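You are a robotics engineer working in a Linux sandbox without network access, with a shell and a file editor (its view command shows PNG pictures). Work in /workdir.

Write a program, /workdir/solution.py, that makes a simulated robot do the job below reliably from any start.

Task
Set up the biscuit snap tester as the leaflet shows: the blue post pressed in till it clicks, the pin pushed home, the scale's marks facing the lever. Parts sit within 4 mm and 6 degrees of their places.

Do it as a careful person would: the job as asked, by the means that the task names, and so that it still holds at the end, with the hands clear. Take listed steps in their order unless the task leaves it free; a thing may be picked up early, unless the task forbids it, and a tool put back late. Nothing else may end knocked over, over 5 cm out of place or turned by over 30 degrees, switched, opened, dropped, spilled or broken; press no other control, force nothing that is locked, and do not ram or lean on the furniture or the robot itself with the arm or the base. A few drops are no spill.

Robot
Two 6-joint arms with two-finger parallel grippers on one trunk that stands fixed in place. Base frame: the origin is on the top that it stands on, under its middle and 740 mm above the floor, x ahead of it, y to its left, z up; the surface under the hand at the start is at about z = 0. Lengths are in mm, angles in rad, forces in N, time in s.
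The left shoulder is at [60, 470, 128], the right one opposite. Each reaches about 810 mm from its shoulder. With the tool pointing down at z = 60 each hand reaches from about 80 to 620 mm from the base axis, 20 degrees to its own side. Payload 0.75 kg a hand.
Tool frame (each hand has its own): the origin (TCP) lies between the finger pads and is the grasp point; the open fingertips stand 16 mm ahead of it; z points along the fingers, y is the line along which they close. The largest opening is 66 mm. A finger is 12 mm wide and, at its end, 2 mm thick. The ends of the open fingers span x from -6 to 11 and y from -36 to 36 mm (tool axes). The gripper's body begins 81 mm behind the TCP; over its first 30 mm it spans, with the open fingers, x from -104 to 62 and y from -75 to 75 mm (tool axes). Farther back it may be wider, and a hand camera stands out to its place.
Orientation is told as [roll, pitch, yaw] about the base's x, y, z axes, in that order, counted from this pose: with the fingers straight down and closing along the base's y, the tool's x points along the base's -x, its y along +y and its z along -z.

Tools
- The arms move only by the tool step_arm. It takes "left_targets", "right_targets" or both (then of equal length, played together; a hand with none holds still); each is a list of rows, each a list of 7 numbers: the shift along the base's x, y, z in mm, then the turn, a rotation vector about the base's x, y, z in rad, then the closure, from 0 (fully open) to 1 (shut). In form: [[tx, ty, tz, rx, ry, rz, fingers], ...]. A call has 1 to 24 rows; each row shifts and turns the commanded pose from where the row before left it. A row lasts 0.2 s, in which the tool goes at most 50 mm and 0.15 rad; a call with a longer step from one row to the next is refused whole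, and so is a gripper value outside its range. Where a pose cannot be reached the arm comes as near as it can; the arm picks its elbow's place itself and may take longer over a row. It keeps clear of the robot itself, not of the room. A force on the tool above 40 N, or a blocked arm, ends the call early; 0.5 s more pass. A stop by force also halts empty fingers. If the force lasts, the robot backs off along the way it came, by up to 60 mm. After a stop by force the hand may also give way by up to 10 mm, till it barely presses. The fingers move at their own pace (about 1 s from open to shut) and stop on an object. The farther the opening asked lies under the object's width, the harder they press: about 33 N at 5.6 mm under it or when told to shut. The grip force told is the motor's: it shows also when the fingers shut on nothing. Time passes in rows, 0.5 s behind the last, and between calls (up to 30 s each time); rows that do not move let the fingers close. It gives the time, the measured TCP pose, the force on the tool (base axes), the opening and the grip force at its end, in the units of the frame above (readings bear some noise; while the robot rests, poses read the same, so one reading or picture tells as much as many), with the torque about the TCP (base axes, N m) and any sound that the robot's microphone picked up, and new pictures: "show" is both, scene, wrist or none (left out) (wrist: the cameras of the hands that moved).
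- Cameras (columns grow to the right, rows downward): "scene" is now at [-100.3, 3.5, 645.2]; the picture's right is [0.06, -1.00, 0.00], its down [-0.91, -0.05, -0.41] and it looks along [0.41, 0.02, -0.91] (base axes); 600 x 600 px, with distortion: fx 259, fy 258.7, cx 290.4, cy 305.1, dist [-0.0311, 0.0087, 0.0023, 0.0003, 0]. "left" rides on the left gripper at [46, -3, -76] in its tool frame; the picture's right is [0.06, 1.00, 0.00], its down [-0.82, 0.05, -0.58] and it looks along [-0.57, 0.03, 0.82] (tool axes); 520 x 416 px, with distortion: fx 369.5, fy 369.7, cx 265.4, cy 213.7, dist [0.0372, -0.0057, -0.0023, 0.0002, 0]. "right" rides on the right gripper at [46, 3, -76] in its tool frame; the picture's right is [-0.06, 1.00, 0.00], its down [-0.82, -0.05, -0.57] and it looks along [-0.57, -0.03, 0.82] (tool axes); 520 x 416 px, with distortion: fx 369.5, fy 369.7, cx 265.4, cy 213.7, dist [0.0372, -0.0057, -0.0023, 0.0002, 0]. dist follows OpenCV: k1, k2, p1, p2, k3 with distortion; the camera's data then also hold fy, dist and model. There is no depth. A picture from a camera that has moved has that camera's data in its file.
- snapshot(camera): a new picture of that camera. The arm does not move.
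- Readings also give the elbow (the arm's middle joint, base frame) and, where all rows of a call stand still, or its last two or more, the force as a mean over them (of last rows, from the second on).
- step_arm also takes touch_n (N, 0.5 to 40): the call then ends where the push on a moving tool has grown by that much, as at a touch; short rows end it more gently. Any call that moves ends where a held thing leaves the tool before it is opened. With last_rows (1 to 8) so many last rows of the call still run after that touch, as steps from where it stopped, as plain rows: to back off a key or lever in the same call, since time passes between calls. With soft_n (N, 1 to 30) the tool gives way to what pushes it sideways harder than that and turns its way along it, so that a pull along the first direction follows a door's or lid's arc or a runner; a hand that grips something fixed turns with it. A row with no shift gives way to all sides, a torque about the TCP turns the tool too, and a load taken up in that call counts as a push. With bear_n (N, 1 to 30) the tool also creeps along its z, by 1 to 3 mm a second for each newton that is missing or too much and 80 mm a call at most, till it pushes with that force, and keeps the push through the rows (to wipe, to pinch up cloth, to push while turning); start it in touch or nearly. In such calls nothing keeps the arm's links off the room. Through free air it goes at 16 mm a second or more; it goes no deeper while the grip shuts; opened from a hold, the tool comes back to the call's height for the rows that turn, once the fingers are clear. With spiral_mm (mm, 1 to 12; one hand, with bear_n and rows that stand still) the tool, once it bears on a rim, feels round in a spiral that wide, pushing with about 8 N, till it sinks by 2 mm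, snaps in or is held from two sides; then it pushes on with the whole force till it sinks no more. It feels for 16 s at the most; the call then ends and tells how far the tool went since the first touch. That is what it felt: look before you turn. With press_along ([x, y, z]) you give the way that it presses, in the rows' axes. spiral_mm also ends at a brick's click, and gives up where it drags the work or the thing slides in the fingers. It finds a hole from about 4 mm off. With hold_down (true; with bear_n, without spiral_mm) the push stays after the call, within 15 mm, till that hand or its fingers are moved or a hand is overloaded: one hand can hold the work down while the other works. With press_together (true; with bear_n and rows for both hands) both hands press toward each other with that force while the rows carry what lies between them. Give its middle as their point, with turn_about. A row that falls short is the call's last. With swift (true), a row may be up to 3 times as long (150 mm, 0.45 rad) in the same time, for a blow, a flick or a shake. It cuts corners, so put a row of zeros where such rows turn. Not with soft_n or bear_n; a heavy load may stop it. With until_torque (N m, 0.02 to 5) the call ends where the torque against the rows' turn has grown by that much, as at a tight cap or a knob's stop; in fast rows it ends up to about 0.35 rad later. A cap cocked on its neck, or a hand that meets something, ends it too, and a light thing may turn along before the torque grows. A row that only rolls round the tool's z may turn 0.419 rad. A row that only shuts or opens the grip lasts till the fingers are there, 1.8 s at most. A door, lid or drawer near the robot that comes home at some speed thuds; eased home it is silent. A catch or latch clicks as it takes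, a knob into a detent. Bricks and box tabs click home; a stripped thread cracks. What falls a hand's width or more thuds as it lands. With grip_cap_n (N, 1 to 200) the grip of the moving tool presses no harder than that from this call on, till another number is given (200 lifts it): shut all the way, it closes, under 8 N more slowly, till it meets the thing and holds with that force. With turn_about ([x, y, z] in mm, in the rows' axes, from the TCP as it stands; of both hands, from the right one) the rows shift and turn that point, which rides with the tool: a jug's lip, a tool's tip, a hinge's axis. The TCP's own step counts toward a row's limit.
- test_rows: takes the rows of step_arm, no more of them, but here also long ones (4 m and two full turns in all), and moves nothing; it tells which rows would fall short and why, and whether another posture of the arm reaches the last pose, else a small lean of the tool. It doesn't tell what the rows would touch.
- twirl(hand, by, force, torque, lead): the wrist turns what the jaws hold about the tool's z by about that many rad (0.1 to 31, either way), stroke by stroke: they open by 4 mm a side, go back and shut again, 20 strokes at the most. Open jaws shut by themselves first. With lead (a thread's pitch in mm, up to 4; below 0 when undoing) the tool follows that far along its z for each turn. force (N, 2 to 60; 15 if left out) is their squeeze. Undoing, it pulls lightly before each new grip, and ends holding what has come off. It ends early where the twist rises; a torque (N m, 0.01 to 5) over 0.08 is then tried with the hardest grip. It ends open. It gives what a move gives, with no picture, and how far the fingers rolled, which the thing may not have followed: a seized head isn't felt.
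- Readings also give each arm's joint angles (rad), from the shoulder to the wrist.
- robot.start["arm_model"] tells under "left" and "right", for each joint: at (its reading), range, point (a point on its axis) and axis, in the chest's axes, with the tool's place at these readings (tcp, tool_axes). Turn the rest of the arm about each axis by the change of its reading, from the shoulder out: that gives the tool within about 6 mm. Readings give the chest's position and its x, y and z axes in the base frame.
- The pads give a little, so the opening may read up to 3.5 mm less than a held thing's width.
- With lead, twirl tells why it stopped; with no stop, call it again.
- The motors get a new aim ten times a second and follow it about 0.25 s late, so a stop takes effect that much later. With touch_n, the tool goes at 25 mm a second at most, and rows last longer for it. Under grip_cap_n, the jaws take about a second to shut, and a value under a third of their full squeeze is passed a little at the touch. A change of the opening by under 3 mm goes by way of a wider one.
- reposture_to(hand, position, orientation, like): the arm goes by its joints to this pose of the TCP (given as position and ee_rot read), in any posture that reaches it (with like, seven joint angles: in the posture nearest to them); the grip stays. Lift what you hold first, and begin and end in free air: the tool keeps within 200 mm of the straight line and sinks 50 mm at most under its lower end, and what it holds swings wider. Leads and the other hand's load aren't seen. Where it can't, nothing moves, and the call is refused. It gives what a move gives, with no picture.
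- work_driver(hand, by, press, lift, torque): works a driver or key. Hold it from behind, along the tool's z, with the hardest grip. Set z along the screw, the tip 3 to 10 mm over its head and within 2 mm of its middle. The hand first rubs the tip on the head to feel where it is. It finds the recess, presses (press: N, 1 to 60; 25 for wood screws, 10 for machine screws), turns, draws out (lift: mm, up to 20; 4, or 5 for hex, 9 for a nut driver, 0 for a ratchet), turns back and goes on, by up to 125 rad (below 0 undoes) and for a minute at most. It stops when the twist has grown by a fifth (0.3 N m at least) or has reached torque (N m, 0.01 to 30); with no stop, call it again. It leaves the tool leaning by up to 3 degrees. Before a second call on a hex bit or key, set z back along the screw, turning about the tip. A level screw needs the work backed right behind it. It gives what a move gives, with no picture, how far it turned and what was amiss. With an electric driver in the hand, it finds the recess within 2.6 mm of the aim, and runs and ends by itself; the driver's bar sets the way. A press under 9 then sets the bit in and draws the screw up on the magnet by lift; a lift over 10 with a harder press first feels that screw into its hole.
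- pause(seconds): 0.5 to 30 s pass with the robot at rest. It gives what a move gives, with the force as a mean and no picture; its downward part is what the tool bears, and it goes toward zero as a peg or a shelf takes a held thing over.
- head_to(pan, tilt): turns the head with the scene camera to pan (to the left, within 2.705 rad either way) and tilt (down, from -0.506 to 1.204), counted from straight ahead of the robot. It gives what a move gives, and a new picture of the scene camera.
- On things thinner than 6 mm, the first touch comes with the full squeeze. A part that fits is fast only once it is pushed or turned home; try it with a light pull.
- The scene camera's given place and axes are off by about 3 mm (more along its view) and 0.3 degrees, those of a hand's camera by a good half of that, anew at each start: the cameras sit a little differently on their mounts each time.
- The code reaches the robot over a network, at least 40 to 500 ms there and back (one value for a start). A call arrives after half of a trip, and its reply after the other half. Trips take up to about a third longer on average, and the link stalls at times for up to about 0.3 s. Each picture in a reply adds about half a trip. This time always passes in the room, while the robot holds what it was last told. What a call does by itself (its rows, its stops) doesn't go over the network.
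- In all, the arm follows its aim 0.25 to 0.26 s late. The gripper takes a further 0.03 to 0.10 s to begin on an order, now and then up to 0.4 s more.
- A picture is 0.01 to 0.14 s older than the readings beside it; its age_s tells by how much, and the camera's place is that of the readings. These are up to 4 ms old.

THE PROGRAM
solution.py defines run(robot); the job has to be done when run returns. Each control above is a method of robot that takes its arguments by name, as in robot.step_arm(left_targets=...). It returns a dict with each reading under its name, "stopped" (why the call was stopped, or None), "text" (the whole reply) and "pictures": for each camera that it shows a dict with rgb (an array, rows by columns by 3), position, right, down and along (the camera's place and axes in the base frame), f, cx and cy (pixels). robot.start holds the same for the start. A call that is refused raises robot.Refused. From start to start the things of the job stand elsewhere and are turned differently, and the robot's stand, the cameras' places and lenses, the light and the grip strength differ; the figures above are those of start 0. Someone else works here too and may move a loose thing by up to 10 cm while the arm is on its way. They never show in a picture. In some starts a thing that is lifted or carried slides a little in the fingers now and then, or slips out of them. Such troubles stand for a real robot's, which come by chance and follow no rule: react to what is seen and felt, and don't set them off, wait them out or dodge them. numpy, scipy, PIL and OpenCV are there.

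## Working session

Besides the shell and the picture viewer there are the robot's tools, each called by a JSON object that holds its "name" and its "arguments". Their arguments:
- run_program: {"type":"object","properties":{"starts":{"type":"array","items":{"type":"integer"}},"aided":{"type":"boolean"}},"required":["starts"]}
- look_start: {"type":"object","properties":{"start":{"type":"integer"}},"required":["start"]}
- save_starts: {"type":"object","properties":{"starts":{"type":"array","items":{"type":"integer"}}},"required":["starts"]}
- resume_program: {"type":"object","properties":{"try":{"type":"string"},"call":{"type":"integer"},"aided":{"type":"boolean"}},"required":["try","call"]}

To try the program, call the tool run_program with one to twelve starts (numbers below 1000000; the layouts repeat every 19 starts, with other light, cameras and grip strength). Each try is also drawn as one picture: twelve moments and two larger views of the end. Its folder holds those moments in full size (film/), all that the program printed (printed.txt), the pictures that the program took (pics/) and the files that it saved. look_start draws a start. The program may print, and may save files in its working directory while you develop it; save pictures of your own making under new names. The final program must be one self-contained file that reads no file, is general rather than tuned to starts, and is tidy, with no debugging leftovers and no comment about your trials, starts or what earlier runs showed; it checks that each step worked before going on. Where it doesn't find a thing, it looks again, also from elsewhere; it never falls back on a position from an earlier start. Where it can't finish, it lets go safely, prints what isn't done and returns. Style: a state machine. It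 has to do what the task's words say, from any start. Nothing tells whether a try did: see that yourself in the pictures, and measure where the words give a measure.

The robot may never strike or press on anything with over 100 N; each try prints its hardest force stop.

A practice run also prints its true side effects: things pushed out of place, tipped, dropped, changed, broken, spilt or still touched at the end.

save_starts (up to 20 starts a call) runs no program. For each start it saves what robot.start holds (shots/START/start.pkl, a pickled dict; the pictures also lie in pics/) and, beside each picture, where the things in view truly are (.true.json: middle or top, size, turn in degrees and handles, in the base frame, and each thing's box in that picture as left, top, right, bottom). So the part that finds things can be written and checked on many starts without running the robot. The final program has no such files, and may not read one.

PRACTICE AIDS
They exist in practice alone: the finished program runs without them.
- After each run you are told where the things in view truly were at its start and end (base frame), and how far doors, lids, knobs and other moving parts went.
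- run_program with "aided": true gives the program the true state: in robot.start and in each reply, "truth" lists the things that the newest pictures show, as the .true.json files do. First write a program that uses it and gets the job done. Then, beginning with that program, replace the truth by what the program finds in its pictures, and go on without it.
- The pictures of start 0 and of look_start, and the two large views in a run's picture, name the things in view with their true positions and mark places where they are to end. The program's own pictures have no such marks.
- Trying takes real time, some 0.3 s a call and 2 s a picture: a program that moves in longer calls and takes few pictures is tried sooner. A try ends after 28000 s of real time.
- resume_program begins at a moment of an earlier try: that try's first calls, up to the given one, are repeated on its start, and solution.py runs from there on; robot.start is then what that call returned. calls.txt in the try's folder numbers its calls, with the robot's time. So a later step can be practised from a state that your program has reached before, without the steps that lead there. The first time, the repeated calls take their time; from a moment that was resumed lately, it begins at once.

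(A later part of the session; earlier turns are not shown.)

```bash
cd /workdir && cat src/60_plan* src/75_search*
```

```text
# ---------------------------------------------------------------- which hand, which hold, which way

@dataclass
class Move:
    """One pick and place. The part goes to its seat, or to a spot on the table if it needs another hand or hold."""

    arm: object
    hold: Hold
    spot: np.ndarray
    cost: float


class Planner:
    RELAY = 3.0  # what setting a part down on the way costs

    def __init__(self, world, arms):
        self.world, self.arms, self.shunned = world, arms, []

    def shun(self, arm, tool):
        """Makes tool poses like one that has failed dearer."""
        self.shunned.append((self.arms.index(arm), tool))

    def costs(self, part, places, choices, step=None, around=True):
        """What it costs to hold a part at some places, or to do a step there, by place, arm, twin and hold."""
        twins = KINDS[kind_of(part)].twins
        tools = np.asarray(places)[:, None, None] @ twins[:, None] @ np.array([hold.T for hold in choices])
        lean = np.arctan2(-tools[..., 2, 0], -tools[..., 2, 2]) / DEG
        cost = (lean / 45) ** 2 + 8 * tools[..., 2, 1] ** 2 + np.where(tools[..., 2, 2] < (-0.6 if step else -0.53), 0, np.inf)
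        hover = 30 * Z
        if step:
            cost += 2 * ramp(lean, 10, 45) ** 2 + 8 * ramp(lean, 0, -45) ** 1.5
            hover = places[0][:3, :3] @ step.way * -(step.depth + 10)
        cost = np.stack([cost + np.maximum(arm.chain.strain(tools), arm.chain.strain(pose(hover) @ tools))
                         for arm in self.arms], 1)
        for a, tool in self.shunned:
            cost[:, a] += 2 * np.exp(-(((tools - tool) / (0.2, 0.2, 0.2, 30)) ** 2).sum((-1, -2)))
        for k, hold in enumerate(choices):
            balls, fit = hand_balls(hold.width + 4), np.isfinite(cost[..., k]).any(1)
            poses, crowding = tools[:, :, k][fit], np.zeros(fit.shape)
            body = balls[balls[:, 3] > 10]
            tips, rest = np.where(lowest(poses, balls) > 1.2, 10.0, 0), lowest(poses, body)
            if around:
                tips = np.minimum(tips, self.world.room(poses, balls, [part], 10.0))
                rest = np.minimum(rest, self.world.room(poses, body, [part], 20.0))
            crowding[fit] = np.where((tips > 0.5) & (rest > 3), 2 * ramp(tips, 10, 0) ** 2 + 2 * ramp(rest, 20, 3) ** 2, np.inf)
            if step:
                crowding[fit] += 5 * ramp(self.outlook(pose(hover) @ poses, hold, step), 450, 50) ** 2
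            cost[..., k] += crowding[:, None]
        return cost

    def outlook(self, tools, hold, step):
        """About how many pixels of edges to steer a step by the camera has in view from these tool poses."""
        world, arm = self.world, self.arms[0]
        marks = np.concatenate([carry(world.pose(name), part_balls(kind_of(name))[:, :3]) for name in ("base", *step.marks)])
        mount, points = world.pose(arm.camera, arm.side), (marks - tools[:, None, :3, 3]) @ tools[:, :3, :3]
        rays = carry(inv(mount), points)
        shown = (np.abs(rays[..., :2]) < (0.66, 0.52) * rays[..., 2:]).all(-1)
        for screen, back in ((fingers(hold.width), np.eye(4)), (SHAPES[kind_of(step.part)], hold.T)):
            shown[shown] = ~screen.hides(carry(back, mount[:3, 3]), carry(back, points[shown]), 1)
        return (1500 * shown / norm(rays)).sum(-1)

    def spots(self, part):
        """Free places on the table where the part can stand, with a cost for tight ones."""
        kind = kind_of(part)
        fallen = kind not in ("pin", "carrier") and self.world.pose(part)[2, 2] < 0.7
        places = np.array([pose((x, y, 0)) @ T for rest in RESTS[kind][:None if fallen else 1]
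                           for T in headings(kind, rest, 30 if fallen else 20)
                           for x, y in product(range(70, 460, 35), range(-350, 351, 35))])
        gaps = self.world.room(places, part_balls(kind), [part], 45.0)
        return places[gaps > 22], ramp(gaps[gaps > 22], 45, 22)

    def parking(self, part, arm, hold):
        """The best spot for setting down a held part, or None."""
        spots, tight = self.spots(part)
        costs = self.costs(part, spots, [hold], around=False)[:, self.arms.index(arm)].min((1, 2))
        costs += tight + norm(spots[:, :3, 3] - self.world.middle(part)) / 300
        return next((spot for spot in spots[np.argsort(costs)[:200]]
                     if self.costs(part, [spot], [hold])[0, self.arms.index(arm)].min() < 5), None)

    def plan(self, step, arm=None):
        """The next move that brings a part toward its seat, or None."""
        for _ in range(25):
            move = self.cheapest(step, arm)
            if move is None or move.arm.reaches(self.world.pose(step.part) @ move.hold.T):
                return move
            self.shun(move.arm, self.world.pose(step.part) @ move.hold.T)
        return None

    def cheapest(self, step, arm):
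        kind = KINDS[kind_of(step.part)]
        extra = np.array([hold.cost for hold in kind.holds])
        picks = self.costs(step.part, [self.world.pose(step.part)], kind.holds)[0] + extra
        if arm:
            picks += np.array([0 if other is arm else 1 for other in self.arms])[:, None, None]
        onward = self.costs(step.part, [self.world.seat(step)], kind.holds, step)[0].min(1)
        stops = np.full(onward.shape, -1)
        if (picks + onward[:, None]).min() > self.RELAY + 1:
            spots, tight = self.spots(step.part)
            onward, stops = self.relays(step.part, picks.min(1), onward, spots, tight)
        total = picks + onward[:, None]
        a, twin, k = np.unravel_index(total.argmin(), total.shape)
        if np.isinf(total.min()):
            return None
        hold = Hold(kind.twins[twin] @ kind.holds[k].T, kind.holds[k].width, 0)
        return Move(self.arms[a], hold, spots[stops[a, k]] if stops[a, k] >= 0 else None, total.min())

    def relays(self, part, picks, direct, spots, tight):
        """For each arm and hold, the cost of the way on with up to two stops, and the spot of the first stop."""
        choices = KINDS[kind_of(part)].holds
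        extra = np.array([hold.cost for hold in choices])
        there, checked = self.costs(part, spots, choices, around=False).min(2), set()
        while True:
            onward, stops, tables = direct, np.full(direct.shape, -1), []
            for _ in range(2):
                afresh = (there + onward + extra).reshape(len(spots), -1)
                through = there + (afresh.min(1) + tight + self.RELAY)[:, None, None]
                tables.append((stops.ravel(), afresh.argmin(1)))
                stops = np.where(through.min(0) < direct, through.argmin(0), -1)
                onward = np.minimum(through.min(0), direct)
            first = stops.ravel()[(picks + onward).argmin()]
            later, best = tables[1]
            unchecked = list({first, later[best[first]]} - checked - {-1}) if first >= 0 else []
            if not unchecked:
                return onward, stops
            there[unchecked] = self.costs(part, spots[unchecked], choices).min(2)
            checked.update(unchecked)



class Search:
    """A picture laid flat on the table, in which things are sought by their colour and their outline."""

    CELL = 3.0
    TABLE = np.stack(np.meshgrid(np.arange(-75, 700, CELL), np.arange(-620, 620, CELL), [0], indexing="ij"), -1)[:, :, 0]

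    def __init__(self, sight):
        self.sight, self.world, self.picture = sight, sight.world, sight.picture
        self.eye, self.masks = self.world.pose(sight.camera), {}
        self.coarse = self.picture if sight.camera == "scene" else self.picture.halved()
        local = carry(inv(self.eye), self.TABLE)
        self.pixels = self.picture.project(local)
        self.shown = self.picture.within(self.pixels) & (local[..., 2] > 20)
        for screen, place, _ in sight.fixed:
            self.shown &= ~self.shadow(screen, self.eye @ place, 12)
        self.light = light = sample(self.picture.rgb, self.pixels).mean(-1)
        usual = np.median(light[self.shown]) if self.shown.any() else 0
        table = cv2.medianBlur(np.where(self.shown, light, usual).clip(0, 255).astype(np.uint8), 91)
        self.bright = ramp((light + 10) / (np.minimum(table, 1.6 * usual) + 10), 1.15, 1.5)

    def shadow(self, shape, T, grow=0):
        """The cells of the table that a shape hides."""
        mask, eye = np.zeros(self.TABLE.shape[:2], np.uint8), self.eye[:3, 3]
        for block in shape.solids:
            points = carry(T, [rim[0] for rim in block.rims(8)])
            flat = eye + (points - eye) / np.maximum(1 - points[:, 2:] / eye[2], 0.08)
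            cells = (flat - self.TABLE[0, 0])[:, 1::-1] / self.CELL
            cv2.fillConvexPoly(mask, cv2.convexHull(np.round(8 * cells).astype(np.int32)), 1, shift=3)
        return cv2.dilate(mask, cv2.getStructuringElement(cv2.MORPH_ELLIPSE, (2 * int(grow / self.CELL) + 1,) * 2)) > 0

    def hidden(self, name):
        if name not in self.masks:
            self.masks[name] = self.shadow(SHAPES[kind_of(name)], self.world.pose(name), 7)
        return self.masks[name]

    def evidence(self, colour, clear):
        """How much each clear cell looks like a thing of this colour. The dark carrier shows by its round rim."""
        if colour in Picture.HUES:
            return sample(self.picture.colour(colour), self.pixels) * clear
        if colour != "dark":
            return sample(self.picture.colour("white"), self.pixels) * self.bright * clear
        gx, gy = np.gradient(cv2.GaussianBlur(np.log(self.light + 25), (0, 0), 0.7))
        field = (gx + 1j * gy) ** 2 / (gx ** 2 + gy ** 2 + 0.02 ** 2) * clear
        x, y = np.mgrid[-12:13, -12:13] * self.CELL
        ring = np.exp(2j * np.arctan2(y, x) - ((np.hypot(x, y) - 26) / 6) ** 2)
        votes = cv2.filter2D(field.real, -1, ring.real) + cv2.filter2D(field.imag, -1, ring.imag)
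        return cv2.dilate(ramp(votes / np.abs(ring).sum(), 0.03, 0.4), np.ones((7, 7)))

    def blobs(self, evidence, size, most=7):
        """The places on the table with the most evidence for a thing of this radius."""
        blur = min(0.35 * size, 40) / self.CELL
        peaks = cv2.GaussianBlur(evidence.astype(np.float32), (0, 0), blur, borderType=cv2.BORDER_CONSTANT)
        if size < 100:
            peaks *= peaks == cv2.dilate(peaks, np.ones((5, 5)))
        for _ in range(most):
            cell = np.unravel_index(peaks.argmax(), peaks.shape)
            if peaks[cell] < 0.08:
                return
            yield self.TABLE[cell]
            peaks[norm(self.TABLE - self.TABLE[cell]) < min(0.7 * size, 100)] = 0

    def guesses(self, kind, shape, blob, rest):
        """The likeliest poses (camera frame) at which a thing that rests in this way would hide that place."""
        back, eye, found = inv(self.eye), self.eye[:3, 3], []
        pitch = np.clip(5 * norm(blob - eye) / (shape.radius * self.coarse.focal[0]) / DEG, 4, 18)
        height = carry(rest, shape.middle)[2]
        height += self.world.floor(blob + (eye - blob) * (height + 10) / eye[2]) if kind in KINDS else 0
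        for T in headings(kind, rest, pitch):
            if kind == "leaflet" and T[0, 1] < 0.7:
                continue
            T = back @ pose(blob + (eye - blob) * height / eye[2] - carry(T, shape.middle)) @ T
            outline = Outline(self.coarse, shape, T, self.sight.fixed, 200)
            if len(outline.pixels) >= 12:
                shift, score = outline.best_shift(back[:3, :2].T, 0.55 * shape.radius)
                found.append((score, pose(shift) @ T))
        return [T for score, T in sorted(found, key=lambda guess: -guess[0])[:4] if score > 0.3]

    def filled(self, shape, T, evidence, clear):
        """How well the evidence fills a shape's shadow and keeps out of its surroundings."""
        inside, around = self.shadow(shape, T) & clear, self.shadow(shape, T, 6 + 0.15 * shape.radius) & clear
        return 2 * evidence[inside].sum() / (inside.sum() + evidence[around].sum() + 1e-6)

    def clear(self, name):
        """The cells in which a thing would show: not hidden, and not over a floor of its own colour."""
        kind, clear = kind_of(name), self.shown.copy()
        for other in self.world.things([name]):
            alike = SHAPES[kind].colour in ("white", SHAPES[kind_of(other)].colour) or (kind, other) == ("lever", "base")
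            if other not in World.FLOORS or kind not in KINDS or alike:
                clear &= ~self.hidden(other)
        return clear

    def best(self, name):
        """The merit and the match of a thing's likeliest place, and the guess that led there (None for its old place)."""
        world, sight, kind, clear = self.world, self.sight, kind_of(name), self.clear(name)
        shape, dull = world.laden(name, world.riders(name)), kind in ("carrier", "lever", "leaflet")
        evidence = self.evidence(shape.colour, clear)
        if kind == "scale":
            evidence = np.maximum(evidence, self.evidence("red", clear))
        axes, best = np.kron(np.eye(2), self.eye[:3, :3].T), (0.0, None, None)
        if world.parent[name] and world.known(world.parent[name]):
            found = sight.find(name, (), spread(3, 3))
            best = (found.merit + 0.05) * (found.length > 60 and found.merit > 0.6), found, None
        for blob in self.blobs(evidence, shape.radius):
            for fallen, rest in enumerate(RESTS[kind]):
                for T in self.guesses(kind, shape, blob, rest):
                    cov = axes @ (spread((6, 6, 1.5), (0.5, 0.5, 8)) + world.leeway(name, self.eye @ T)) @ axes.T
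                    found = Match(self.picture, shape, T, T, cov, sight.screens([name], shape, T))
                    merit = found.merit - bool(fallen) * min(0.02 + 12 / (found.length + 1), 0.12)
                    merit -= 0.3 * ramp(found.share, 0.65, 0.25)
                    if not dull:
                        merit -= 0.6 * max(0.9 - self.filled(shape, self.eye @ found.T, evidence, clear), 0)
                    if merit > best[0]:
                        best = merit, found, self.eye @ T
                    if merit < max(best[0], 0.6) - 0.25:
                        break
            if best[0] > (0.7 if shape.radius > 100 and kind not in KINDS else 0.8):
                break
        return best

    def find(self, name):
        """Whether a thing shows anywhere in the picture. If so, it is believed there."""
        world, (merit, found, guess) = self.world, self.best(name)
        if merit < (0.68 if name == "carrier" else 0.56):
            return False
        doubt = spread((2, 2, 0), (0, 0, 80 / SHAPES[kind_of(name)].radius))
        if guess is None:
            world.missing.discard(name)
            world.loosen(name, spread(2, 2))
        else:
            world.stand(name, guess, 10, 15)
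            doubt += 0.3 * world.leeway(name, guess)
        self.sight.trust(name, found)
        world.loosen(name, doubt)
        self.masks.pop(name, None)
        return True
```

```bash
cd /workdir && cat src/80_job*
```

```text
# ---------------------------------------------------------------- the state machine

class State(Enum):
    SURVEY = auto()
    CHOOSE = auto()
    CALIBRATE = auto()
    SEEK = auto()
    READ_SCALE = auto()
    APPROACH = auto()
    GRASP = auto()
    CARRY = auto()
    SET_DOWN = auto()
    FIT = auto()
    RELEASE = auto()
    CHECK = auto()
    PRESS_POST = auto()
    RECOVER = auto()
    FINISH = auto()
    END = auto()


class Job:
    """Each state is a method that returns the next state."""

    PLACES = np.array(list(product((110, 300, 490), range(-480, 481, 240), [0])))  # where the hands look for lost things
    MOST_TRIES, MOST_UPSETS, MOST_PRESSES = 10, 20, 3

    def __init__(self, robot):
        self.robot, self.world = robot, World()
        self.arms = [Arm(robot, self.world, side) for side in ("left", "right")]
        self.planner = Planner(self.world, self.arms)
        self.done, self.doubtful, self.step, self.arm, self.move = [], [], STEPS[0], self.arms[0], None
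        self.places = sorted(self.PLACES, key=lambda place: norm(place - self.PLACES.mean(0)))
        self.surveyed = self.scale_read = False
        self.tries = self.upsets = self.presses = 0

    def run(self, state=State.SURVEY):
        while state is not State.END:
            try:
                state = getattr(self, state.name.lower())()
            except (Stopped, self.robot.Refused):
                self.upsets += 1
                state = State.RECOVER if self.upsets <= self.MOST_UPSETS else State.FINISH

    @property
    def part(self):
        return self.step.part

    def use(self, arm):
        """Gives one arm the table, and parks the other."""
        self.arm = self.arms[arm is self.arms[0]]
        self.arm.park()
        self.arm = arm

    def view(self, point, distance, lean=-10, unlike=()):
        """Picks the nearer arm that can look at a point, and returns its pose for that; None if neither can."""
        for arm in sorted(self.arms, key=lambda arm: norm(arm.chain.shoulder - point) - 150 * (arm is self.arm)):
            tool = viewpoint(arm, point, distance, lean, unlike)
            if tool is not None:
                self.use(arm)
                return tool
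        return None

    def lose(self, name):
        """Starts a search for a thing, outward from where it was last."""
        last = self.world.middle(name) * (1, 1, 0)
        self.places = [last] + sorted(self.PLACES, key=lambda place: norm(place - last))
        self.world.lose(name)
        self.surveyed, self.scale_read = False, self.scale_read and name != "scale"
        return State.SEEK

    def search(self, sight):
        search = Search(sight)
        for name in THINGS:
            if name in self.world.missing:
                search.find(name)

    def rise(self, tool):
        """How far a tool must go up from around the part till its fingertips are over it."""
        top = carry(self.world.pose(self.part), SHAPES[kind_of(self.part)].point)[:, 2].max()
        return max(top - lowest(tool, hand_balls(66)), 0)

    def lookout(self, tool):
        """The tool raised and drawn back, so that the camera has the whole part in view."""
        tool = withdrawn(tool, self.rise(tool) + 28)
        camera = carry(tool, self.world.pose(self.arm.camera, self.arm.side)[:3, 3])
        middle = self.world.middle(self.part)
        if self.part == "lever":
            middle = np.r_[tool[:2, 3], middle[2]]
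        ray, back = tool[:3, :3] @ rot(-22 * DEG * Y) @ Z, unit(np.cross(Z, tool[:3, 1]))
        aimed = camera + ray * (middle[2] - camera[2]) / ray[2]
        tools = [pose(back * way) @ tool for way in np.linspace(np.clip((middle - aimed) @ back, 0, 110), 0, 6)]
        return tools[np.minimum(self.arm.gaps([self.arm.solve(T) for T in tools], [self.part]), 12).argmax()]

    def opening(self, tool):
        """As wide an opening around the part as the things beside it allow."""
        width = self.move.hold.width
        balls = hand_balls(width + 4)
        room = min(self.world.room(tool, balls, [self.part], 12.0), max(lowest(tool, balls), 1) / (abs(tool[2, 1]) + 0.01))
        return min(width + 2 * np.clip(room + 1, 3.5, 10), 66)

    def holding(self):
        return max(self.move.hold.width - 5, 1.5) < self.arm.width < self.move.hold.width + 2.5

    def put_back(self):
        self.move.spot = self.planner.parking(self.part, self.arm, self.move.hold)
        return State.FINISH if self.move.spot is None else State.CARRY

    def survey(self):
        """Looks over the table with the head, the arms out of the way."""
        for self.arm in self.arms:
            self.arm.park()
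        for pan in (0, 0.5, -0.5):
            if self.world.missing:
                self.search(overview(self.robot, self.world, pan, 1.0))
        self.surveyed = True
        return State.CHOOSE

    def choose(self):
        """Plans the next move of the first part that is not yet in its place."""
        if self.world.missing - {"leaflet"} and self.places:
            return State.SEEK
        if "pivot" in self.done and not self.world.clicked:
            return State.PRESS_POST if self.presses < self.MOST_PRESSES and self.world.known("pivot") else State.FINISH
        step = next((step for step in STEPS if step.part not in self.done), None)
        if step is None:
            return State.FINISH
        if step is not self.step:
            self.step, self.tries = step, 0
        if not (self.world.known(self.part) and self.world.known(step.host)) or self.tries >= self.MOST_TRIES:
            return State.FINISH
        if self.part == "scale" and not self.scale_read:
            return State.READ_SCALE
        self.move = self.planner.plan(step)
        if self.move is None:
            self.tries += 4
            return self.lose(self.part)
        self.use(self.move.arm)
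        return State.APPROACH if self.arm.calibrated else State.CALIBRATE

    def calibrate(self):
        """Learns the camera's mount from the fingers, and the errors of the joints from a large thing."""
        arm, world, ways, good = self.arm, self.world, [], 0
        for name, lean in product(("base", "holder"), (-15, 10, 0)):
            tool = viewpoint(arm, world.pose(name)[:3, 3], 290, lean, ways) if world.known(name) and good < 2 else None
            if tool is None:
                continue
            ways.append(tool[:3, 0])
            arm.travel(tool, margin=35)
            sight = glance(arm)
            found = match(sight.picture, fingers(66), world.pose(arm.side, arm.camera), spread(2, 0.2))
            if found.score > 0.6:
                sight.trust(arm.side, found)
            good += sight.see_laden(name, world.riders(name), least=0.72)
        arm.calibrated = good > 0
        if arm.calibrated:
            return State.CHOOSE
        self.tries += 3
        world.missing.add("base")
        return State.SURVEY if self.tries < self.MOST_TRIES else State.FINISH

    def seek(self):
        """Looks for what is missing with a hand's camera, at one more place."""
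        tool = self.view(self.places[0], 280, -15)
        if tool is not None:
            if not self.arm.calibrated:
                return State.CALIBRATE
            self.arm.travel(tool)
            self.search(glance(self.arm))
        self.places.pop(0)
        return State.SURVEY if self.world.missing - {"leaflet"} and not self.surveyed else State.CHOOSE

    def read_scale(self):
        """Finds out which side of the scale bears the marks."""
        world, T = self.world, self.world.pose("scale")
        tool = self.view(world.middle("scale"), 220, 5, [T[:3, 0], -T[:3, 0]] + [self.arm.pose[:3, 0]] * self.tries)
        if tool is None:
            return State.FINISH
        if not self.arm.calibrated:
            return State.CALIBRATE
        self.arm.travel(tool)
        self.tries += 1
        sight = glance(self.arm)
        if not sight.see("scale", 4 * SHOVE):
            return self.lose("scale")
        band = sight.sees_band()
        self.scale_read = band is not None
        if self.scale_read and band != (world.pose(self.arm.camera, "scale")[1, 3] < 0):
            world.local["scale"] = world.local["scale"] @ turn(np.pi * Z)
        return State.CHOOSE

    def approach(self):
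        """Looks at the part and its neighbours from close by, and plans again with what shows."""
        arm, world, cradle = self.arm, self.world, self.world.parent[self.part]
        self.tries += 1
        for _ in range(2):
            arm.travel(self.lookout(world.pose(self.part) @ self.move.hold.T))
            sight = glance(arm)
            in_place = cradle not in CRADLES or sight.see_laden(cradle, world.riders(cradle))
            if not sight.see(self.part, spread((8, 8, 0.3), (0.3, 0.3, 12))):
                return self.lose(self.part if in_place or self.tries > 2 else cradle)
            for name in set(world.things([self.part, cradle, *self.done])) & set(THINGS):
                if norm(world.middle(name) - world.middle(self.part)) < 90 + SHAPES[kind_of(name)].radius:
                    sight.see(name, least=0.75)
            before, self.move = self.move.hold.T, self.planner.plan(self.step, arm)
            if self.move is None or self.move.arm is not arm:
                return State.CHOOSE
            if norm(offset(self.move.hold.T, before)[3:]) < 25 * DEG:
                break
        return State.GRASP

    def grasp(self):
        """Lowers the fingers around the part, centres them by sight, shuts them and lifts."""
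        arm, world, hold = self.arm, self.world, self.move.hold
        tool = world.pose(self.part) @ hold.T
        above, opening = withdrawn(tool, self.rise(tool) + 10), self.opening(tool)
        arm.closure = 1 - opening / 66
        arm.glide(raised(above, 6))
        arm.trim(PADS, above @ PADS, (3, 1.5, 5, 2, 3, 2), tries=3)
        arm.glide(withdrawn(tool, 5), pace=0.5)
        if glance(arm).see(self.part, SHOVE):
            arm.trim(PADS, world.pose(self.part) @ hold.T @ PADS, (0.9, 0.6, 0.8, 1.0, 2.0, 1.2))
            arm.shut(12 if self.part == "biscuit" else 200)
            if self.holding():
                arm.load = self.part
                world.attach(self.part, arm.side)
                world.loosen(self.part, about(PADS[:3, 3] - arm.held[:3, 3], spread((0.5, 0.7, 0.4), (1.2, 1.0, 1.5))))
                if Fitting(arm, self.step).engaged():
                    self.move.spot = None
                    return State.FIT
                arm.glide(raised(arm.pose, 22), pace=0.4)
                return State.CARRY
            arm.open(opening)
            self.planner.shun(arm, tool)
        arm.glide(above)
        arm.closure = 0.0
        return State.CHOOSE

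    def carry(self):
        """Takes the part to just before its seat or spot, and looks how it lies in the fingers."""
        arm, world, fitting, final = self.arm, self.world, Fitting(self.arm, self.step), self.move.spot is None
        place, hold = fitting.seat if final else self.move.spot, self.move.hold
        costs = self.planner.costs(self.part, [place], [hold], self.step if final else None)[0, self.arms.index(arm), :, 0]
        twin = KINDS[kind_of(self.part)].twins[costs.argmin()]
        world.local[self.part], hold.T = world.local[self.part] @ twin.T, twin @ hold.T
        arm.travel((fitting.before(self.step.depth + 22) if final else raised(place, 22)) @ inv(arm.held))
        if not self.holding():
            return State.RECOVER
        if not final:
            glance(arm).see_load(arm)
            return State.SET_DOWN
        if fitting.look():
            return State.FIT
        self.lose("base")
        return self.put_back()

    def set_down(self):
        """Lowers the part onto its spot till it sinks no more."""
        arm, spot = self.arm, self.move.spot
        arm.trim(arm.held, raised(spot, 5), (2, 2, 2, 1.2, 1.2, 3), 4)
        for _ in range(5):
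            height = self.world.pose(self.part)[2, 3] - spot[2, 3]
            arm.press(arm.held, raised(spot, min(height - 2, 1)), -0.3 * Z)
            if height < 2.5 and self.world.pose(self.part)[2, 3] - spot[2, 3] > height - 1:
                break
        return State.RELEASE

    def fit(self):
        fitting = Fitting(self.arm, self.step)
        if fitting.run():
            return State.RELEASE
        fitting.back_out()
        fitting.look()
        return State.RELEASE if fitting.engaged(5) else self.put_back()

    def release(self):
        """Lets go and draws the hand back to where it sees the part."""
        arm = self.arm
        arm.ease(-3 * Z * (self.part == "pivot" and self.world.clicked))
        self.world.attach(self.part, None)
        arm.load = None
        arm.open(min(self.opening(arm.pose), self.move.hold.width + 14))
        tool = arm.pose
        arm.glide(withdrawn(tool, self.rise(tool) + 12), pace=0.5)
        arm.closure = 0.0
        side = None
        if self.part == "lever":
            T = self.world.pose("lever")
            side = viewpoint(arm, carry(T, -90 * X), 190, 0, (T[:3, 0], -T[:3, 0]))
        arm.travel(self.lookout(tool) if side is None else side)
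        return State.CHECK

    def check(self):
        """Looks whether the part stayed where it was put; in doubt, from a second side too."""
        arm, world, spot = self.arm, self.world, self.move.spot
        if spot is not None:
            world.stand(self.part, pose(offset(world.pose(self.part), spot)[:3] * (1, 1, 0)) @ spot, 2, 4)
            return State.CHOOSE if glance(arm).see(self.part, SHOVE, 6 * SHOVE) else self.lose(self.part)
        fitting, allowed = Fitting(arm, self.step), min(0.6 + 0.15 * self.tries, 1)
        misfit = fitting.misfit()
        if misfit is None or (misfit > allowed and self.part not in ("lever", "pin")):
            tool = viewpoint(arm, world.middle(self.part), 190, 10, [arm.pose[:3, 0]])
            if tool is not None:
                arm.travel(tool)
                misfit = fitting.misfit()
        if misfit is None:
            return self.lose(self.part)
        if misfit < allowed:
            self.done.append(self.part)
        elif misfit < 1.8 and self.tries >= 5:
            self.done.append(self.part)
            self.doubtful.append(self.part)
        return State.CHOOSE

    def press_post(self):
        """Presses on the blue post with the shut fingers till its catch takes."""
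        world, self.presses = self.world, self.presses + 1
        costs = self.planner.costs("pivot", [world.pose("pivot")], PRESSES)[0]
        if np.isinf(costs.min()):
            return State.FINISH
        a, twin, k = np.unravel_index(costs.argmin(), costs.shape)
        self.use(self.arms[a])
        arm, tool = self.arm, KINDS["pivot"].twins[twin] @ PRESSES[k].T
        if not arm.calibrated:
            return State.CALIBRATE
        arm.travel(raised(world.pose("pivot") @ tool, 40))
        sight = glance(arm)
        if not (sight.see("base", SHOVE) and sight.see("pivot", spread((1, 1, 8), 3))):
            return self.lose("base")
        top, arm.closure = world.pose("pivot") @ tool @ TIPS, 0.97
        arm.trim(TIPS, raised(top, 4), (2, 2, 2, 3, 3, 5), 4)
        for force in (0.5, 2, 3, 4, 6, 9, 13):
            if not world.clicked:
                arm.press(TIPS, raised(top, min((arm.pose @ TIPS - top)[2, 3] - 3, 0)), -force * Z)
        arm.glide(raised(arm.pose, 30), pace=0.4)
        arm.closure = 0.0
        if world.clicked:
            world.put("pivot", "base", pose(SEATS["pivot"]), spread(0.4, 0.5))
            self.presses = 0
        return State.CHOOSE

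    def recover(self):
        """After a stop or a lost grip: gets the hand free, then goes on from what it still holds."""
        arm, part = self.arm, self.arm.load
        self.planner.shun(arm, arm.pose if part or self.move is None else self.world.pose(self.part) @ self.move.hold.T)
        arm.ease()
        if part and self.holding():
            fitting = Fitting(arm, self.step)
            self.tries += 1
            if fitting.engaged(5):
                return State.RELEASE
            if fitting.engaged(-7):
                fitting.back_out()
            arm.glide(raised(arm.pose, 20), pace=0.4)
            return State.CARRY if self.tries % 3 else self.put_back()
        if part:
            self.world.attach(part, None)
            arm.load = None
        arm.open(arm.width + 10)
        arm.glide(raised(arm.pose, max(120 - lowest(arm.pose, arm.balls()), 20)), pace=0.5)
        arm.closure = 0.0
        return self.lose(part) if part else State.CHOOSE

    def finish(self):
        """Lets go of any load on what lies under it, parks the arms and tells what is left."""
        for arm in self.arms:
            with suppress(Stopped, self.robot.Refused):
                if arm.load:
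                    arm.send([arm.solve(raised(arm.pose, -lowest(arm.pose, arm.balls())))], pace=0.2, touch_n=12)
            with suppress(Stopped, self.robot.Refused):
                arm.load = None
                arm.open(arm.width + 10)
                arm.park()
        left = [step.part for step in STEPS if step.part not in self.done]
        left += [f"{part} (not quite in place)" for part in self.doubtful] + ["the blue post's click"] * (not self.world.clicked)
        print("Not done: " + ", ".join(left) if left else "The tester is set up.")
        return State.END


def run(robot):
    Job(robot).run()
```

```bash
cd /workdir && cat src/50_arm* src/70_eyes*
```

```text
# ---------------------------------------------------------------- moving an arm

class Stopped(Exception):
    """A move ended early."""


def lead(leads, step):
    """Each joint's lead for a step; one that is to stay still is ordered midway between its two leads."""
    return np.where(step > 1e-4, leads[1], np.where(step < -1e-4, leads[0], leads.mean(0)))


def weigh(goal, tolerance):
    """The matrix that turns an offset into shares of the tolerances (mm, degrees) along a goal's axes."""
    return np.kron(np.eye(2), goal[:3, :3].T) / (np.array(tolerance) * (1, 1, 1, DEG, DEG, DEG))[:, None]


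class Arm:
    """An arm with its hand and camera. Its joints sag and stick, so each is ordered past its goal by a lead."""

    # The leads (mrad) for turning back and forth: a fixed share, and one for each metre of lever of elbow, wrist and tool.
    LEADS = np.array([[(-2.4, -12, -6, -1.8, -3, -2.5), (0, -43, 0, 0, 0, 0), (0, -32, -30, 0, 0, 0), (0, -17, 4, -50, -35, 0)],
                      [(2.4, 8, 6, 1.8, 3.5, 2.5), (0, -3, 0, 0, 0, 0), (0, -14, -15, 0, 0, 0), (0, -12, -5, -50, -35, 0)]])
    STIFFNESS = np.array([50, 105, 120, 35, 30, 8]) * 1000  # N mm for each rad beyond it
    JOLT = np.array([0.7, 1.5, 1.5, 1, 1.2, 1]) / 1000  # the error of a small step
    CREEP = 0.12  # the pace of small steps
    SLANT = (1.5, 1.0, 1.0, 3.5, 2.0, 3.5)  # degrees by which a joint's reading may be off
    FLEX = spread(0.5, 0.25)  # what posture and load add to that
    SUBSETS = np.array(list(product((False, True), repeat=6))[1:])

    def __init__(self, robot, world, side):
        self.robot, self.world, self.side, self.camera = robot, world, side, side + " camera"
        self.sign = 1 if side == "left" else -1
        self.chain = Chain((60, 470 * self.sign, 128))
        self.nodes = [f"{side} joint {k}" for k in range(6)] + [side + " palm"]
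        doubts = [spread(0.2, 0.1 + axis * slant) for axis, slant in zip(Chain.AXES, self.SLANT)] + [spread(1.5, 0.2)]
        for node, parent, link, cov in zip(self.nodes, [None] + self.nodes, self.chain.links, doubts):
            world.put(node, parent, link, cov)
        world.loosen(self.nodes[0], spread(5, 0.3))
        world.put(side, self.nodes[-1], np.eye(4), self.FLEX)
        world.put("stand " + side, None, pose(self.chain.shoulder * (1, 1, 0)), spread(0, 0))
        self.aim, self.aim_known = self.read_pose(robot.start), False
        self.q = self.order = self.chain.joints(self.aim)
        self.learnt = np.zeros((2, 6))
        self.closure, self.load, self.calibrated, self.parked = 0.0, None, False, False
        self.take(robot.start)
        mount = inv(self.read_pose(robot.start)) @ camera_pose(robot.start["pictures"][side])
        world.put(self.camera, side, mount, spread(2, 0.2))

    def read_pose(self, reply):
        axes = Rotation.from_euler("xyz", reply[self.side + "_ee_rot"]).as_matrix()
        return pose(reply[self.side + "_position"], axes @ DOWN)

    def read_joints(self, reply):
        """The joint angles that best suit both the read angles and the read pose."""
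        T = self.read_pose(reply)
        q = self.chain.joints(T)
        angles = np.delete(reply[self.side + "_joint angles"], 2) * np.where([1, 0, 0, 1, 0, 1], -self.sign, 1)
        J = self.jacobian(T[:3, 3], q) / np.repeat([130, 1.4], 3)[:, None]
        return q + np.linalg.solve(J.T @ J + np.eye(6), angles - q) if norm(angles - q) < 0.05 else angles

    def take(self, reply):
        q = self.read_joints(reply)
        self.world.fade(self.side, np.exp(-0.01 - 1.5 * norm(q - self.q)), self.FLEX)
        self.q, self.reply, self.width = q, reply, reply[self.side + "_width"]
        self.world.hear(reply.get("heard"))
        for node, axis, angle in zip(self.nodes, Chain.AXES, q):
            self.world.drive[node] = turn(axis * angle)

    @property
    def pose(self):
        return self.world.pose(self.side)

    @property
    def held(self):
        return self.world.pose(self.load, self.side)

    def frames(self, q):
        """Where the joints and the tool truly are at the joint readings q."""
        links = [self.world.local[node] for node in self.nodes]
        return self.chain.frames(q, links[:-1] + [links[-1] @ self.world.local[self.side]])

    def solve(self, goal):
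        """The joint readings at which the tool truly is at the goal, or nearest to it."""
        q = self.chain.nearest(goal)
        for _ in range(3):
            q = self.chain.nearest(goal @ inv(self.frames(q)[-1]) @ self.chain.tool(q))
        return q

    def jacobian(self, point, q=None):
        axes = [(T[:3, :3] @ axis, T[:3, 3]) for T, axis in zip(self.frames(self.q if q is None else q), Chain.AXES)]
        return np.array([np.r_[np.cross(axis, point - origin), axis] for axis, origin in axes]).T

    def balls(self):
        """Balls in the tool frame that cover the hand and its load."""
        balls = hand_balls(round(self.width))
        if self.load:
            extra = part_balls(kind_of(self.load))
            balls = np.r_[balls, np.c_[carry(self.held, extra[:, :3]), extra[:, 3]]]
        return balls

    def rows(self, orders, pace):
        """Joint orders as rows of tool steps, rounded as the robot takes them, and the aim that they end in."""
        rows, aim = [], self.aim
        for start, end in zip([self.order] + orders, orders):
            tools = [self.chain.tool(q) for q in np.linspace(start, end, 9)]
            steps = np.array([offset(b, a) for a, b in zip(tools, tools[1:])])
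            count = int(8 * max(norm(steps[:, :3]).max() / 42, norm(steps[:, 3:]).max() / 0.135) / pace) + 1
            for q in np.linspace(start, end, count + 1)[1:]:
                step = offset(self.chain.tool(q), aim)
                step = np.r_[step[:3].round(1), step[3:].round(4)]
                rows.append([*step.tolist(), self.closure])
                aim = nudge(aim, step)
        return rows, aim

    def reaches(self, tool):
        """Whether the robot lets the hand come down to a pose near its own body."""
        if self.chain.body_room(tool) > 40:
            return True
        rows, _ = self.rows([self.solve(raised(tool, height)) for height in (150, 50, -5)], pace=3)
        return "fall short" not in self.robot.test_rows(**{self.side + "_targets": rows})["text"]

    def send(self, orders, pace=1.0, rest=2, **options):
        rows, self.aim = self.rows(orders, pace)
        rows += [[0.0] * 6 + [self.closure]] * rest
        self.order = [self.order, *orders][-1]
        for first in range(0, len(rows), 24):
            self.take(self.robot.step_arm(**{self.side + "_targets": rows[first:first + 24]}, **options))
            if self.reply["stopped"]:
                self.order, self.aim, self.aim_known = self.q, self.chain.tool(self.q), False
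                raise Stopped
            if "out of reach" in self.reply["text"] or (first + 24 >= len(rows) and np.abs(self.order - self.q).max() > 0.25):
                self.aim_at(self.q)
                raise Stopped

    def aim_at(self, q):
        """Orders joint angles near the present ones by their pose, so that the arm's aim is known exactly."""
        self.order, self.aim = q, self.chain.tool(q)
        with suppress(self.robot.Refused):
            self.take(self.robot.reposture_to(
                hand=self.side, position=self.aim[:3, 3].tolist(), like=list(self.reply[self.side + "_joint angles"]),
                orientation=Rotation.from_matrix(self.aim[:3, :3] @ DOWN).as_euler("xyz").tolist()))
            self.aim_known = True

    def leads(self, q):
        """How far the order must be off the readings q for each joint to turn back, and to turn forth."""
        frames = self.frames(q)
        levers = [-self.jacobian(frames[k][:3, 3], q)[2] for k in (2, 3, 6)]
        usual = (self.LEADS * np.r_[np.ones((1, 6)), np.array(levers) / 1000]).sum(1) / 1000
        return usual + self.learnt - WEIGHTS.get(self.load, 0) * levers[2] / self.STIFFNESS

    def follow(self, path, pace=1.0):
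        """Goes through joint readings."""
        path, self.parked = [self.q] + list(path), False
        orders = []
        for start, end in zip(path, path[1:]):
            ahead = start + lead(self.leads(start), end - start)
            if np.abs(ahead - (orders[-1] if orders else self.order)).max() > 0.004:
                orders.append(ahead)
            orders.append(end + lead(self.leads(end), end - start))
        self.send(orders, pace)

    def learn(self, wanted, moved):
        """After a small step in free air, what is left between order and reading renews the leads."""
        misses = np.clip(self.order - self.q - self.leads(self.q), -0.02, 0.02)
        for side, way in enumerate((-1, 1)):
            went = moved * way > np.where(wanted * way > 1e-4, 0.001, 0.004)
            self.learnt[side] += 0.3 * misses[side] * (went | (misses[side] * way > 0))
        self.learnt = np.clip(self.learnt, -0.02, 0.02)

    def glide(self, *goals, pace=1.0):
        """Takes the tool through poses along straight lines."""
        path = []
        for start, goal in zip((self.pose,) + goals, goals):
            step = offset(goal, start)
            count = int(norm(step[:3]) / 40) + 1
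            path += [self.solve(nudge(start, step * (k + 1) / count)) for k in range(count)]
        self.follow(path, pace)

    def give(self, point, force):
        """How much farther the joints must be ordered to lean on a point with a force."""
        return self.jacobian(point)[:3].T @ force / self.STIFFNESS

    def press(self, tip, goal, force=0 * Z):
        """Takes a frame that rides on the tool slowly to a goal, and leans on it there with a force."""
        self.follow([self.solve(goal @ inv(tip)) + self.give(goal[:3, 3], force)], self.CREEP)

    def stride(self, tip, goal, tolerance, force=0 * Z):
        """Takes one small step that brings a frame on the tool nearer to a goal, and returns the step that was meant.

        A joint is left still where the others can do its work within the tolerances (mm, degrees) along the goal's axes.
        """
        T, weights, leads, options = self.pose @ tip, weigh(goal, tolerance), self.leads(self.q), []
        error, J = weights @ offset(goal, T), weights @ self.jacobian(T[:3, 3])
        for used in self.SUBSETS:
            step = np.zeros(6)
            step[used] = np.linalg.solve(J[:, used].T @ J[:, used] + 30 * np.eye(used.sum()), J[:, used].T @ error)
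            step = used * (np.clip(self.q + step, Chain.LOW - Chain.SPARE, Chain.HIGH + Chain.SPARE) - self.q)
            jolt = used * np.hypot(self.JOLT, 0.08 * (self.q + lead(leads, step) - self.order))
            options.append((norm(error - J @ step) ** 2 + 0.5 * ((J * jolt) ** 2).sum(), step))
        step = min(options, key=lambda option: option[0])[1]
        self.follow([self.q + step + (step != 0) * self.give(T[:3, 3], force)], self.CREEP)
        return step

    def trim(self, tip, goal, tolerance, tries=6):
        """Whether a frame on the tool comes to a goal in free air, within tolerances."""
        for left in range(tries, -1, -1):
            there = np.abs(weigh(goal, tolerance) @ offset(goal, self.pose @ tip)).max() < 1
            if there or not left:
                return there
            start = self.q
            wanted = self.stride(tip, goal, tolerance)
            self.learn(wanted, self.q - start)

    def open(self, width):
        self.closure = float(np.clip(1 - width / 66, 0, 1))
        self.send([], rest=3)

    def shut(self, force):
        self.closure = 1.0
        self.send([], rest=4, grip_cap_n=force)

    def ease(self, force=0 * Z):
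        """Takes all strain but this force off the joints."""
        self.send([self.q + self.leads(self.q).mean(0) + self.give(self.pose[:3, 3], force)], rest=0)

    def gaps(self, path, skip):
        """For joint readings along a path, how near the arm, the hand and its load come to anything."""
        frames = np.array([self.frames(q) for q in path])
        forearm = np.array([(0, 0, z, 35) for z in range(-240, 0, 60)])
        return np.min([self.world.room(frames[:, -1], self.balls(), skip), lowest(frames[:, -1], self.balls()),
                       self.world.room(frames[:, 3], forearm, skip), self.chain.body_room(frames[:, -1])], 0)

    def travel(self, goal, margin=24):
        """Goes to a pose in free air: up, across and down. A load goes no higher than the things on the way ask for."""
        least = 30 if self.load or norm(offset(goal, self.pose)[:2]) < 120 else 130
        skip, balls, best = [self.load, "stand " + self.side], self.balls(), None
        for pull, height in sorted(product((0, 70, 150), range(least, 300, 25)), key=sum):
            ends = [pose(max(height - lowest(T, balls), 0) * Z) @ T for T in (self.pose, goal)]
            inward = [unit(self.chain.wrist(T) * (1, 1, 0)) * np.clip(norm(self.chain.wrist(T)[:2]) - 230, 0, pull)
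                      for T in ends]
            corners = [self.q] + [self.solve(pose(-way) @ T) for T, way in zip(ends, inward)] + [self.solve(goal)]
            path = np.concatenate([np.linspace(a, b, int(np.abs(b - a).max() / 0.06) + 2)
                                   for a, b in zip(corners, corners[1:])])
            gaps = self.gaps(path, skip)
            gone = np.cumsum(np.r_[0, norm(np.diff([self.chain.tool(q)[:3, 3] for q in path], axis=0))])
            asked = np.minimum(margin, np.minimum(gaps[0] + 0.25 * gone, gaps[-1] + 0.25 * (gone[-1] - gone)) - 4)
            if best is None or (gaps - asked).min() > best[0] + 1:
                best = (gaps - asked).min(), corners
            if best[0] >= -1:
                break
        corners = best[1]
        self.follow([b for a, b, c in zip(corners, corners[1:], corners[2:]) if min(norm(b - a), norm(c - b)) > 0.02]
                    + corners[-1:])
        if not self.aim_known:
            self.aim_at(self.order)

    def park(self):
        if not self.parked:
            self.aim_known = False
            self.travel(pose((280, 490 * self.sign, 250), DOWN))
            self.parked = True


# ---------------------------------------------------------------- looking with the hands

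SLIP = spread((2, 0.5, 3), (1.2, 6, 1.2))  # how a part may slide in the fingers
SHOVE = spread((4, 4, 0.1), (0.1, 0.1, 2))  # how a thing on the table may have been pushed
RATTLE = spread((0.1, 0.1, 0.02), 0.05)  # how a seated part may shift between two looks


class Sight:
    """One picture, in which known things are looked for near their believed places."""

    FINE, COARSE = spread(0.12, 0.12), spread(0.7, 0.4)  # how far one thing's match is trusted, and a group's

    def __init__(self, world, camera, data, screens=()):
        self.world, self.camera, self.picture, self.fixed = world, camera, Picture(data), list(screens)

    def screens(self, names, shape, T):
        """The other things that may hide some of a shape."""
        target, found = carry(T, shape.middle), list(self.fixed)
        for other in self.world.things([*names, "mast"]):
            screen, place = SHAPES[kind_of(other)], self.world.pose(other, self.camera)
            shares = np.linspace(0.05, 1, 20)
            if (screen.distance(carry(inv(place), shares[:, None] * target)) < shares * shape.radius + 10).any():
                found.append((screen, place, 0.5))
        return found

    def find(self, name, riders, slack=0):
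        """The best match of a thing; slack (its parent's axes) widens the search."""
        axes = np.kron(np.eye(2), self.world.pose(self.world.parent[name], self.camera)[:3, :3])
        cov = 2 * self.world.doubt(name, self.camera) + spread(0.4, 0.2) + axes @ (slack * np.ones((6, 6))) @ axes.T
        shape, T = self.world.laden(name, riders), self.world.pose(name, self.camera)
        return match(self.picture, shape, T, cov, self.screens([name, *riders], shape, T))

    def trust(self, name, found, floor=FINE):
        floor = about(found.T[:3, :3] @ found.outline.local.mean(0), floor)
        if name == "lever" and abs(inv(found.T)[1, 3]) < 30:  # its place along its length shows only from the side
            floor[:3, :3] += 100 * np.outer(found.T[:3, 0], found.T[:3, 0])
        soften = np.linalg.inv(np.eye(6) + found.information @ floor)
        self.world.fuse(name, self.camera, found.T, soften @ found.information, soften @ found.pull)

    def see(self, name, *slacks, least=0.45, riders=()):
        """Whether a thing shows where it is believed, or else within ever wider slacks. What shows is taken in."""
        found, moved = self.find(name, riders), 0
        for k, slack in enumerate(slacks):
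            if found.merit < 0.9 - 0.1 * (k + bool(riders)):
                other = self.find(name, riders, slack)
                if other.merit > max(found.merit + 0.04 * (k + 1), 0.55) and other.support > found.support:
                    found, moved = other, slack
        good = found.merit > least and found.length > 60
        if good:
            self.world.loosen(name, moved)
            self.trust(name, found, self.COARSE if riders else self.FINE)
        return good

    def see_laden(self, name, riders, least=0.45):
        """Whether a thing shows with the parts on it. They are first found as one, then each by itself."""
        if not self.see(name, SHOVE, least=least, riders=riders):
            return False
        for other in riders:
            self.world.loosen(other, RATTLE)
        for other in (*riders, name) if riders else ():
            found = self.find(other, ())
            if found.merit > 0.6 and found.length > 60 and found.surprise < 12:
                self.trust(other, found)
            elif found.length > 250 and other != name:
                self.see(other, spread(1, 1.5), least=0.72)
        return True

    def see_load(self, arm):
        """Whether the held part shows between the fingers."""
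        slip = about(PADS[:3, 3] - arm.held[:3, 3], SLIP)
        return self.see(arm.load, slip, 7 * slip)

    def sees_band(self):
        """Whether the scale's side that is turned to the camera bears the red band; None if it shows too little."""
        T = self.world.pose("scale", self.camera)
        eye = inv(T)[:3, 3]
        points = carry(T, RED_BAND * (1, -np.sign(eye[1]), 1))
        for screen, place, grow in self.screens(["scale"], SHAPES["scale"], T):
            points = points[~screen.hides(inv(place)[:3, 3], carry(inv(place), points), grow)]
        pixels = self.picture.project(points)
        pixels = pixels[self.picture.within(pixels)]
        if len(pixels) < 9 or abs(unit(eye - RED_BAND.mean(0))[1]) < 0.25:
            return None
        return sample(self.picture.colour("red", True), pixels[None]).mean() > 0.3


def overview(robot, world, pan, tilt):
    """A new picture from the head's camera."""
    data = robot.head_to(pan=pan, tilt=tilt)["pictures"]["scene"]
    world.drive["head"] = camera_pose(data)
    return Sight(world, "scene", data)


def glance(arm):
    """A new picture from an arm's camera."""
    arm.send([], rest=1, show="wrist")
    hand = (fingers(round(arm.width + 1.5 * bool(arm.load))), arm.world.pose(arm.side, arm.camera), 1.0)
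    return Sight(arm.world, arm.camera, arm.reply["pictures"][arm.side], [hand])


def viewpoint(arm, point, distance, lean=-10, unlike=()):
    """A free tool pose from which the camera looks at a point, not from certain directions; None if there is none."""
    spot = arm.world.pose(arm.camera, arm.side)[:3, 3] + distance * rot(-30 * DEG * Y) @ Z
    yaws, leans = np.array(list(product(range(0, 360, 15), range(-25, 30, 10)))).T
    tools = np.array([pose(point, rot(Z * a * DEG) @ DOWN @ rot(-Y * b * DEG)) @ pose(-spot) for a, b in zip(yaws, leans)])
    cost = arm.chain.strain(tools) + ((leans - lean) / 25) ** 2 + 0.2 * norm(arm.chain.joints(tools) - arm.q)
    cost += np.where(np.minimum(arm.world.room(tools, arm.balls()), lowest(tools, arm.balls())) > 25, 0, np.inf)
    cost += sum(3 * ramp(tools[:, :3, 0] @ way, 0.2, 1) for way in unlike)
    return tools[cost.argmin()] if np.isfinite(cost.min()) else None
```

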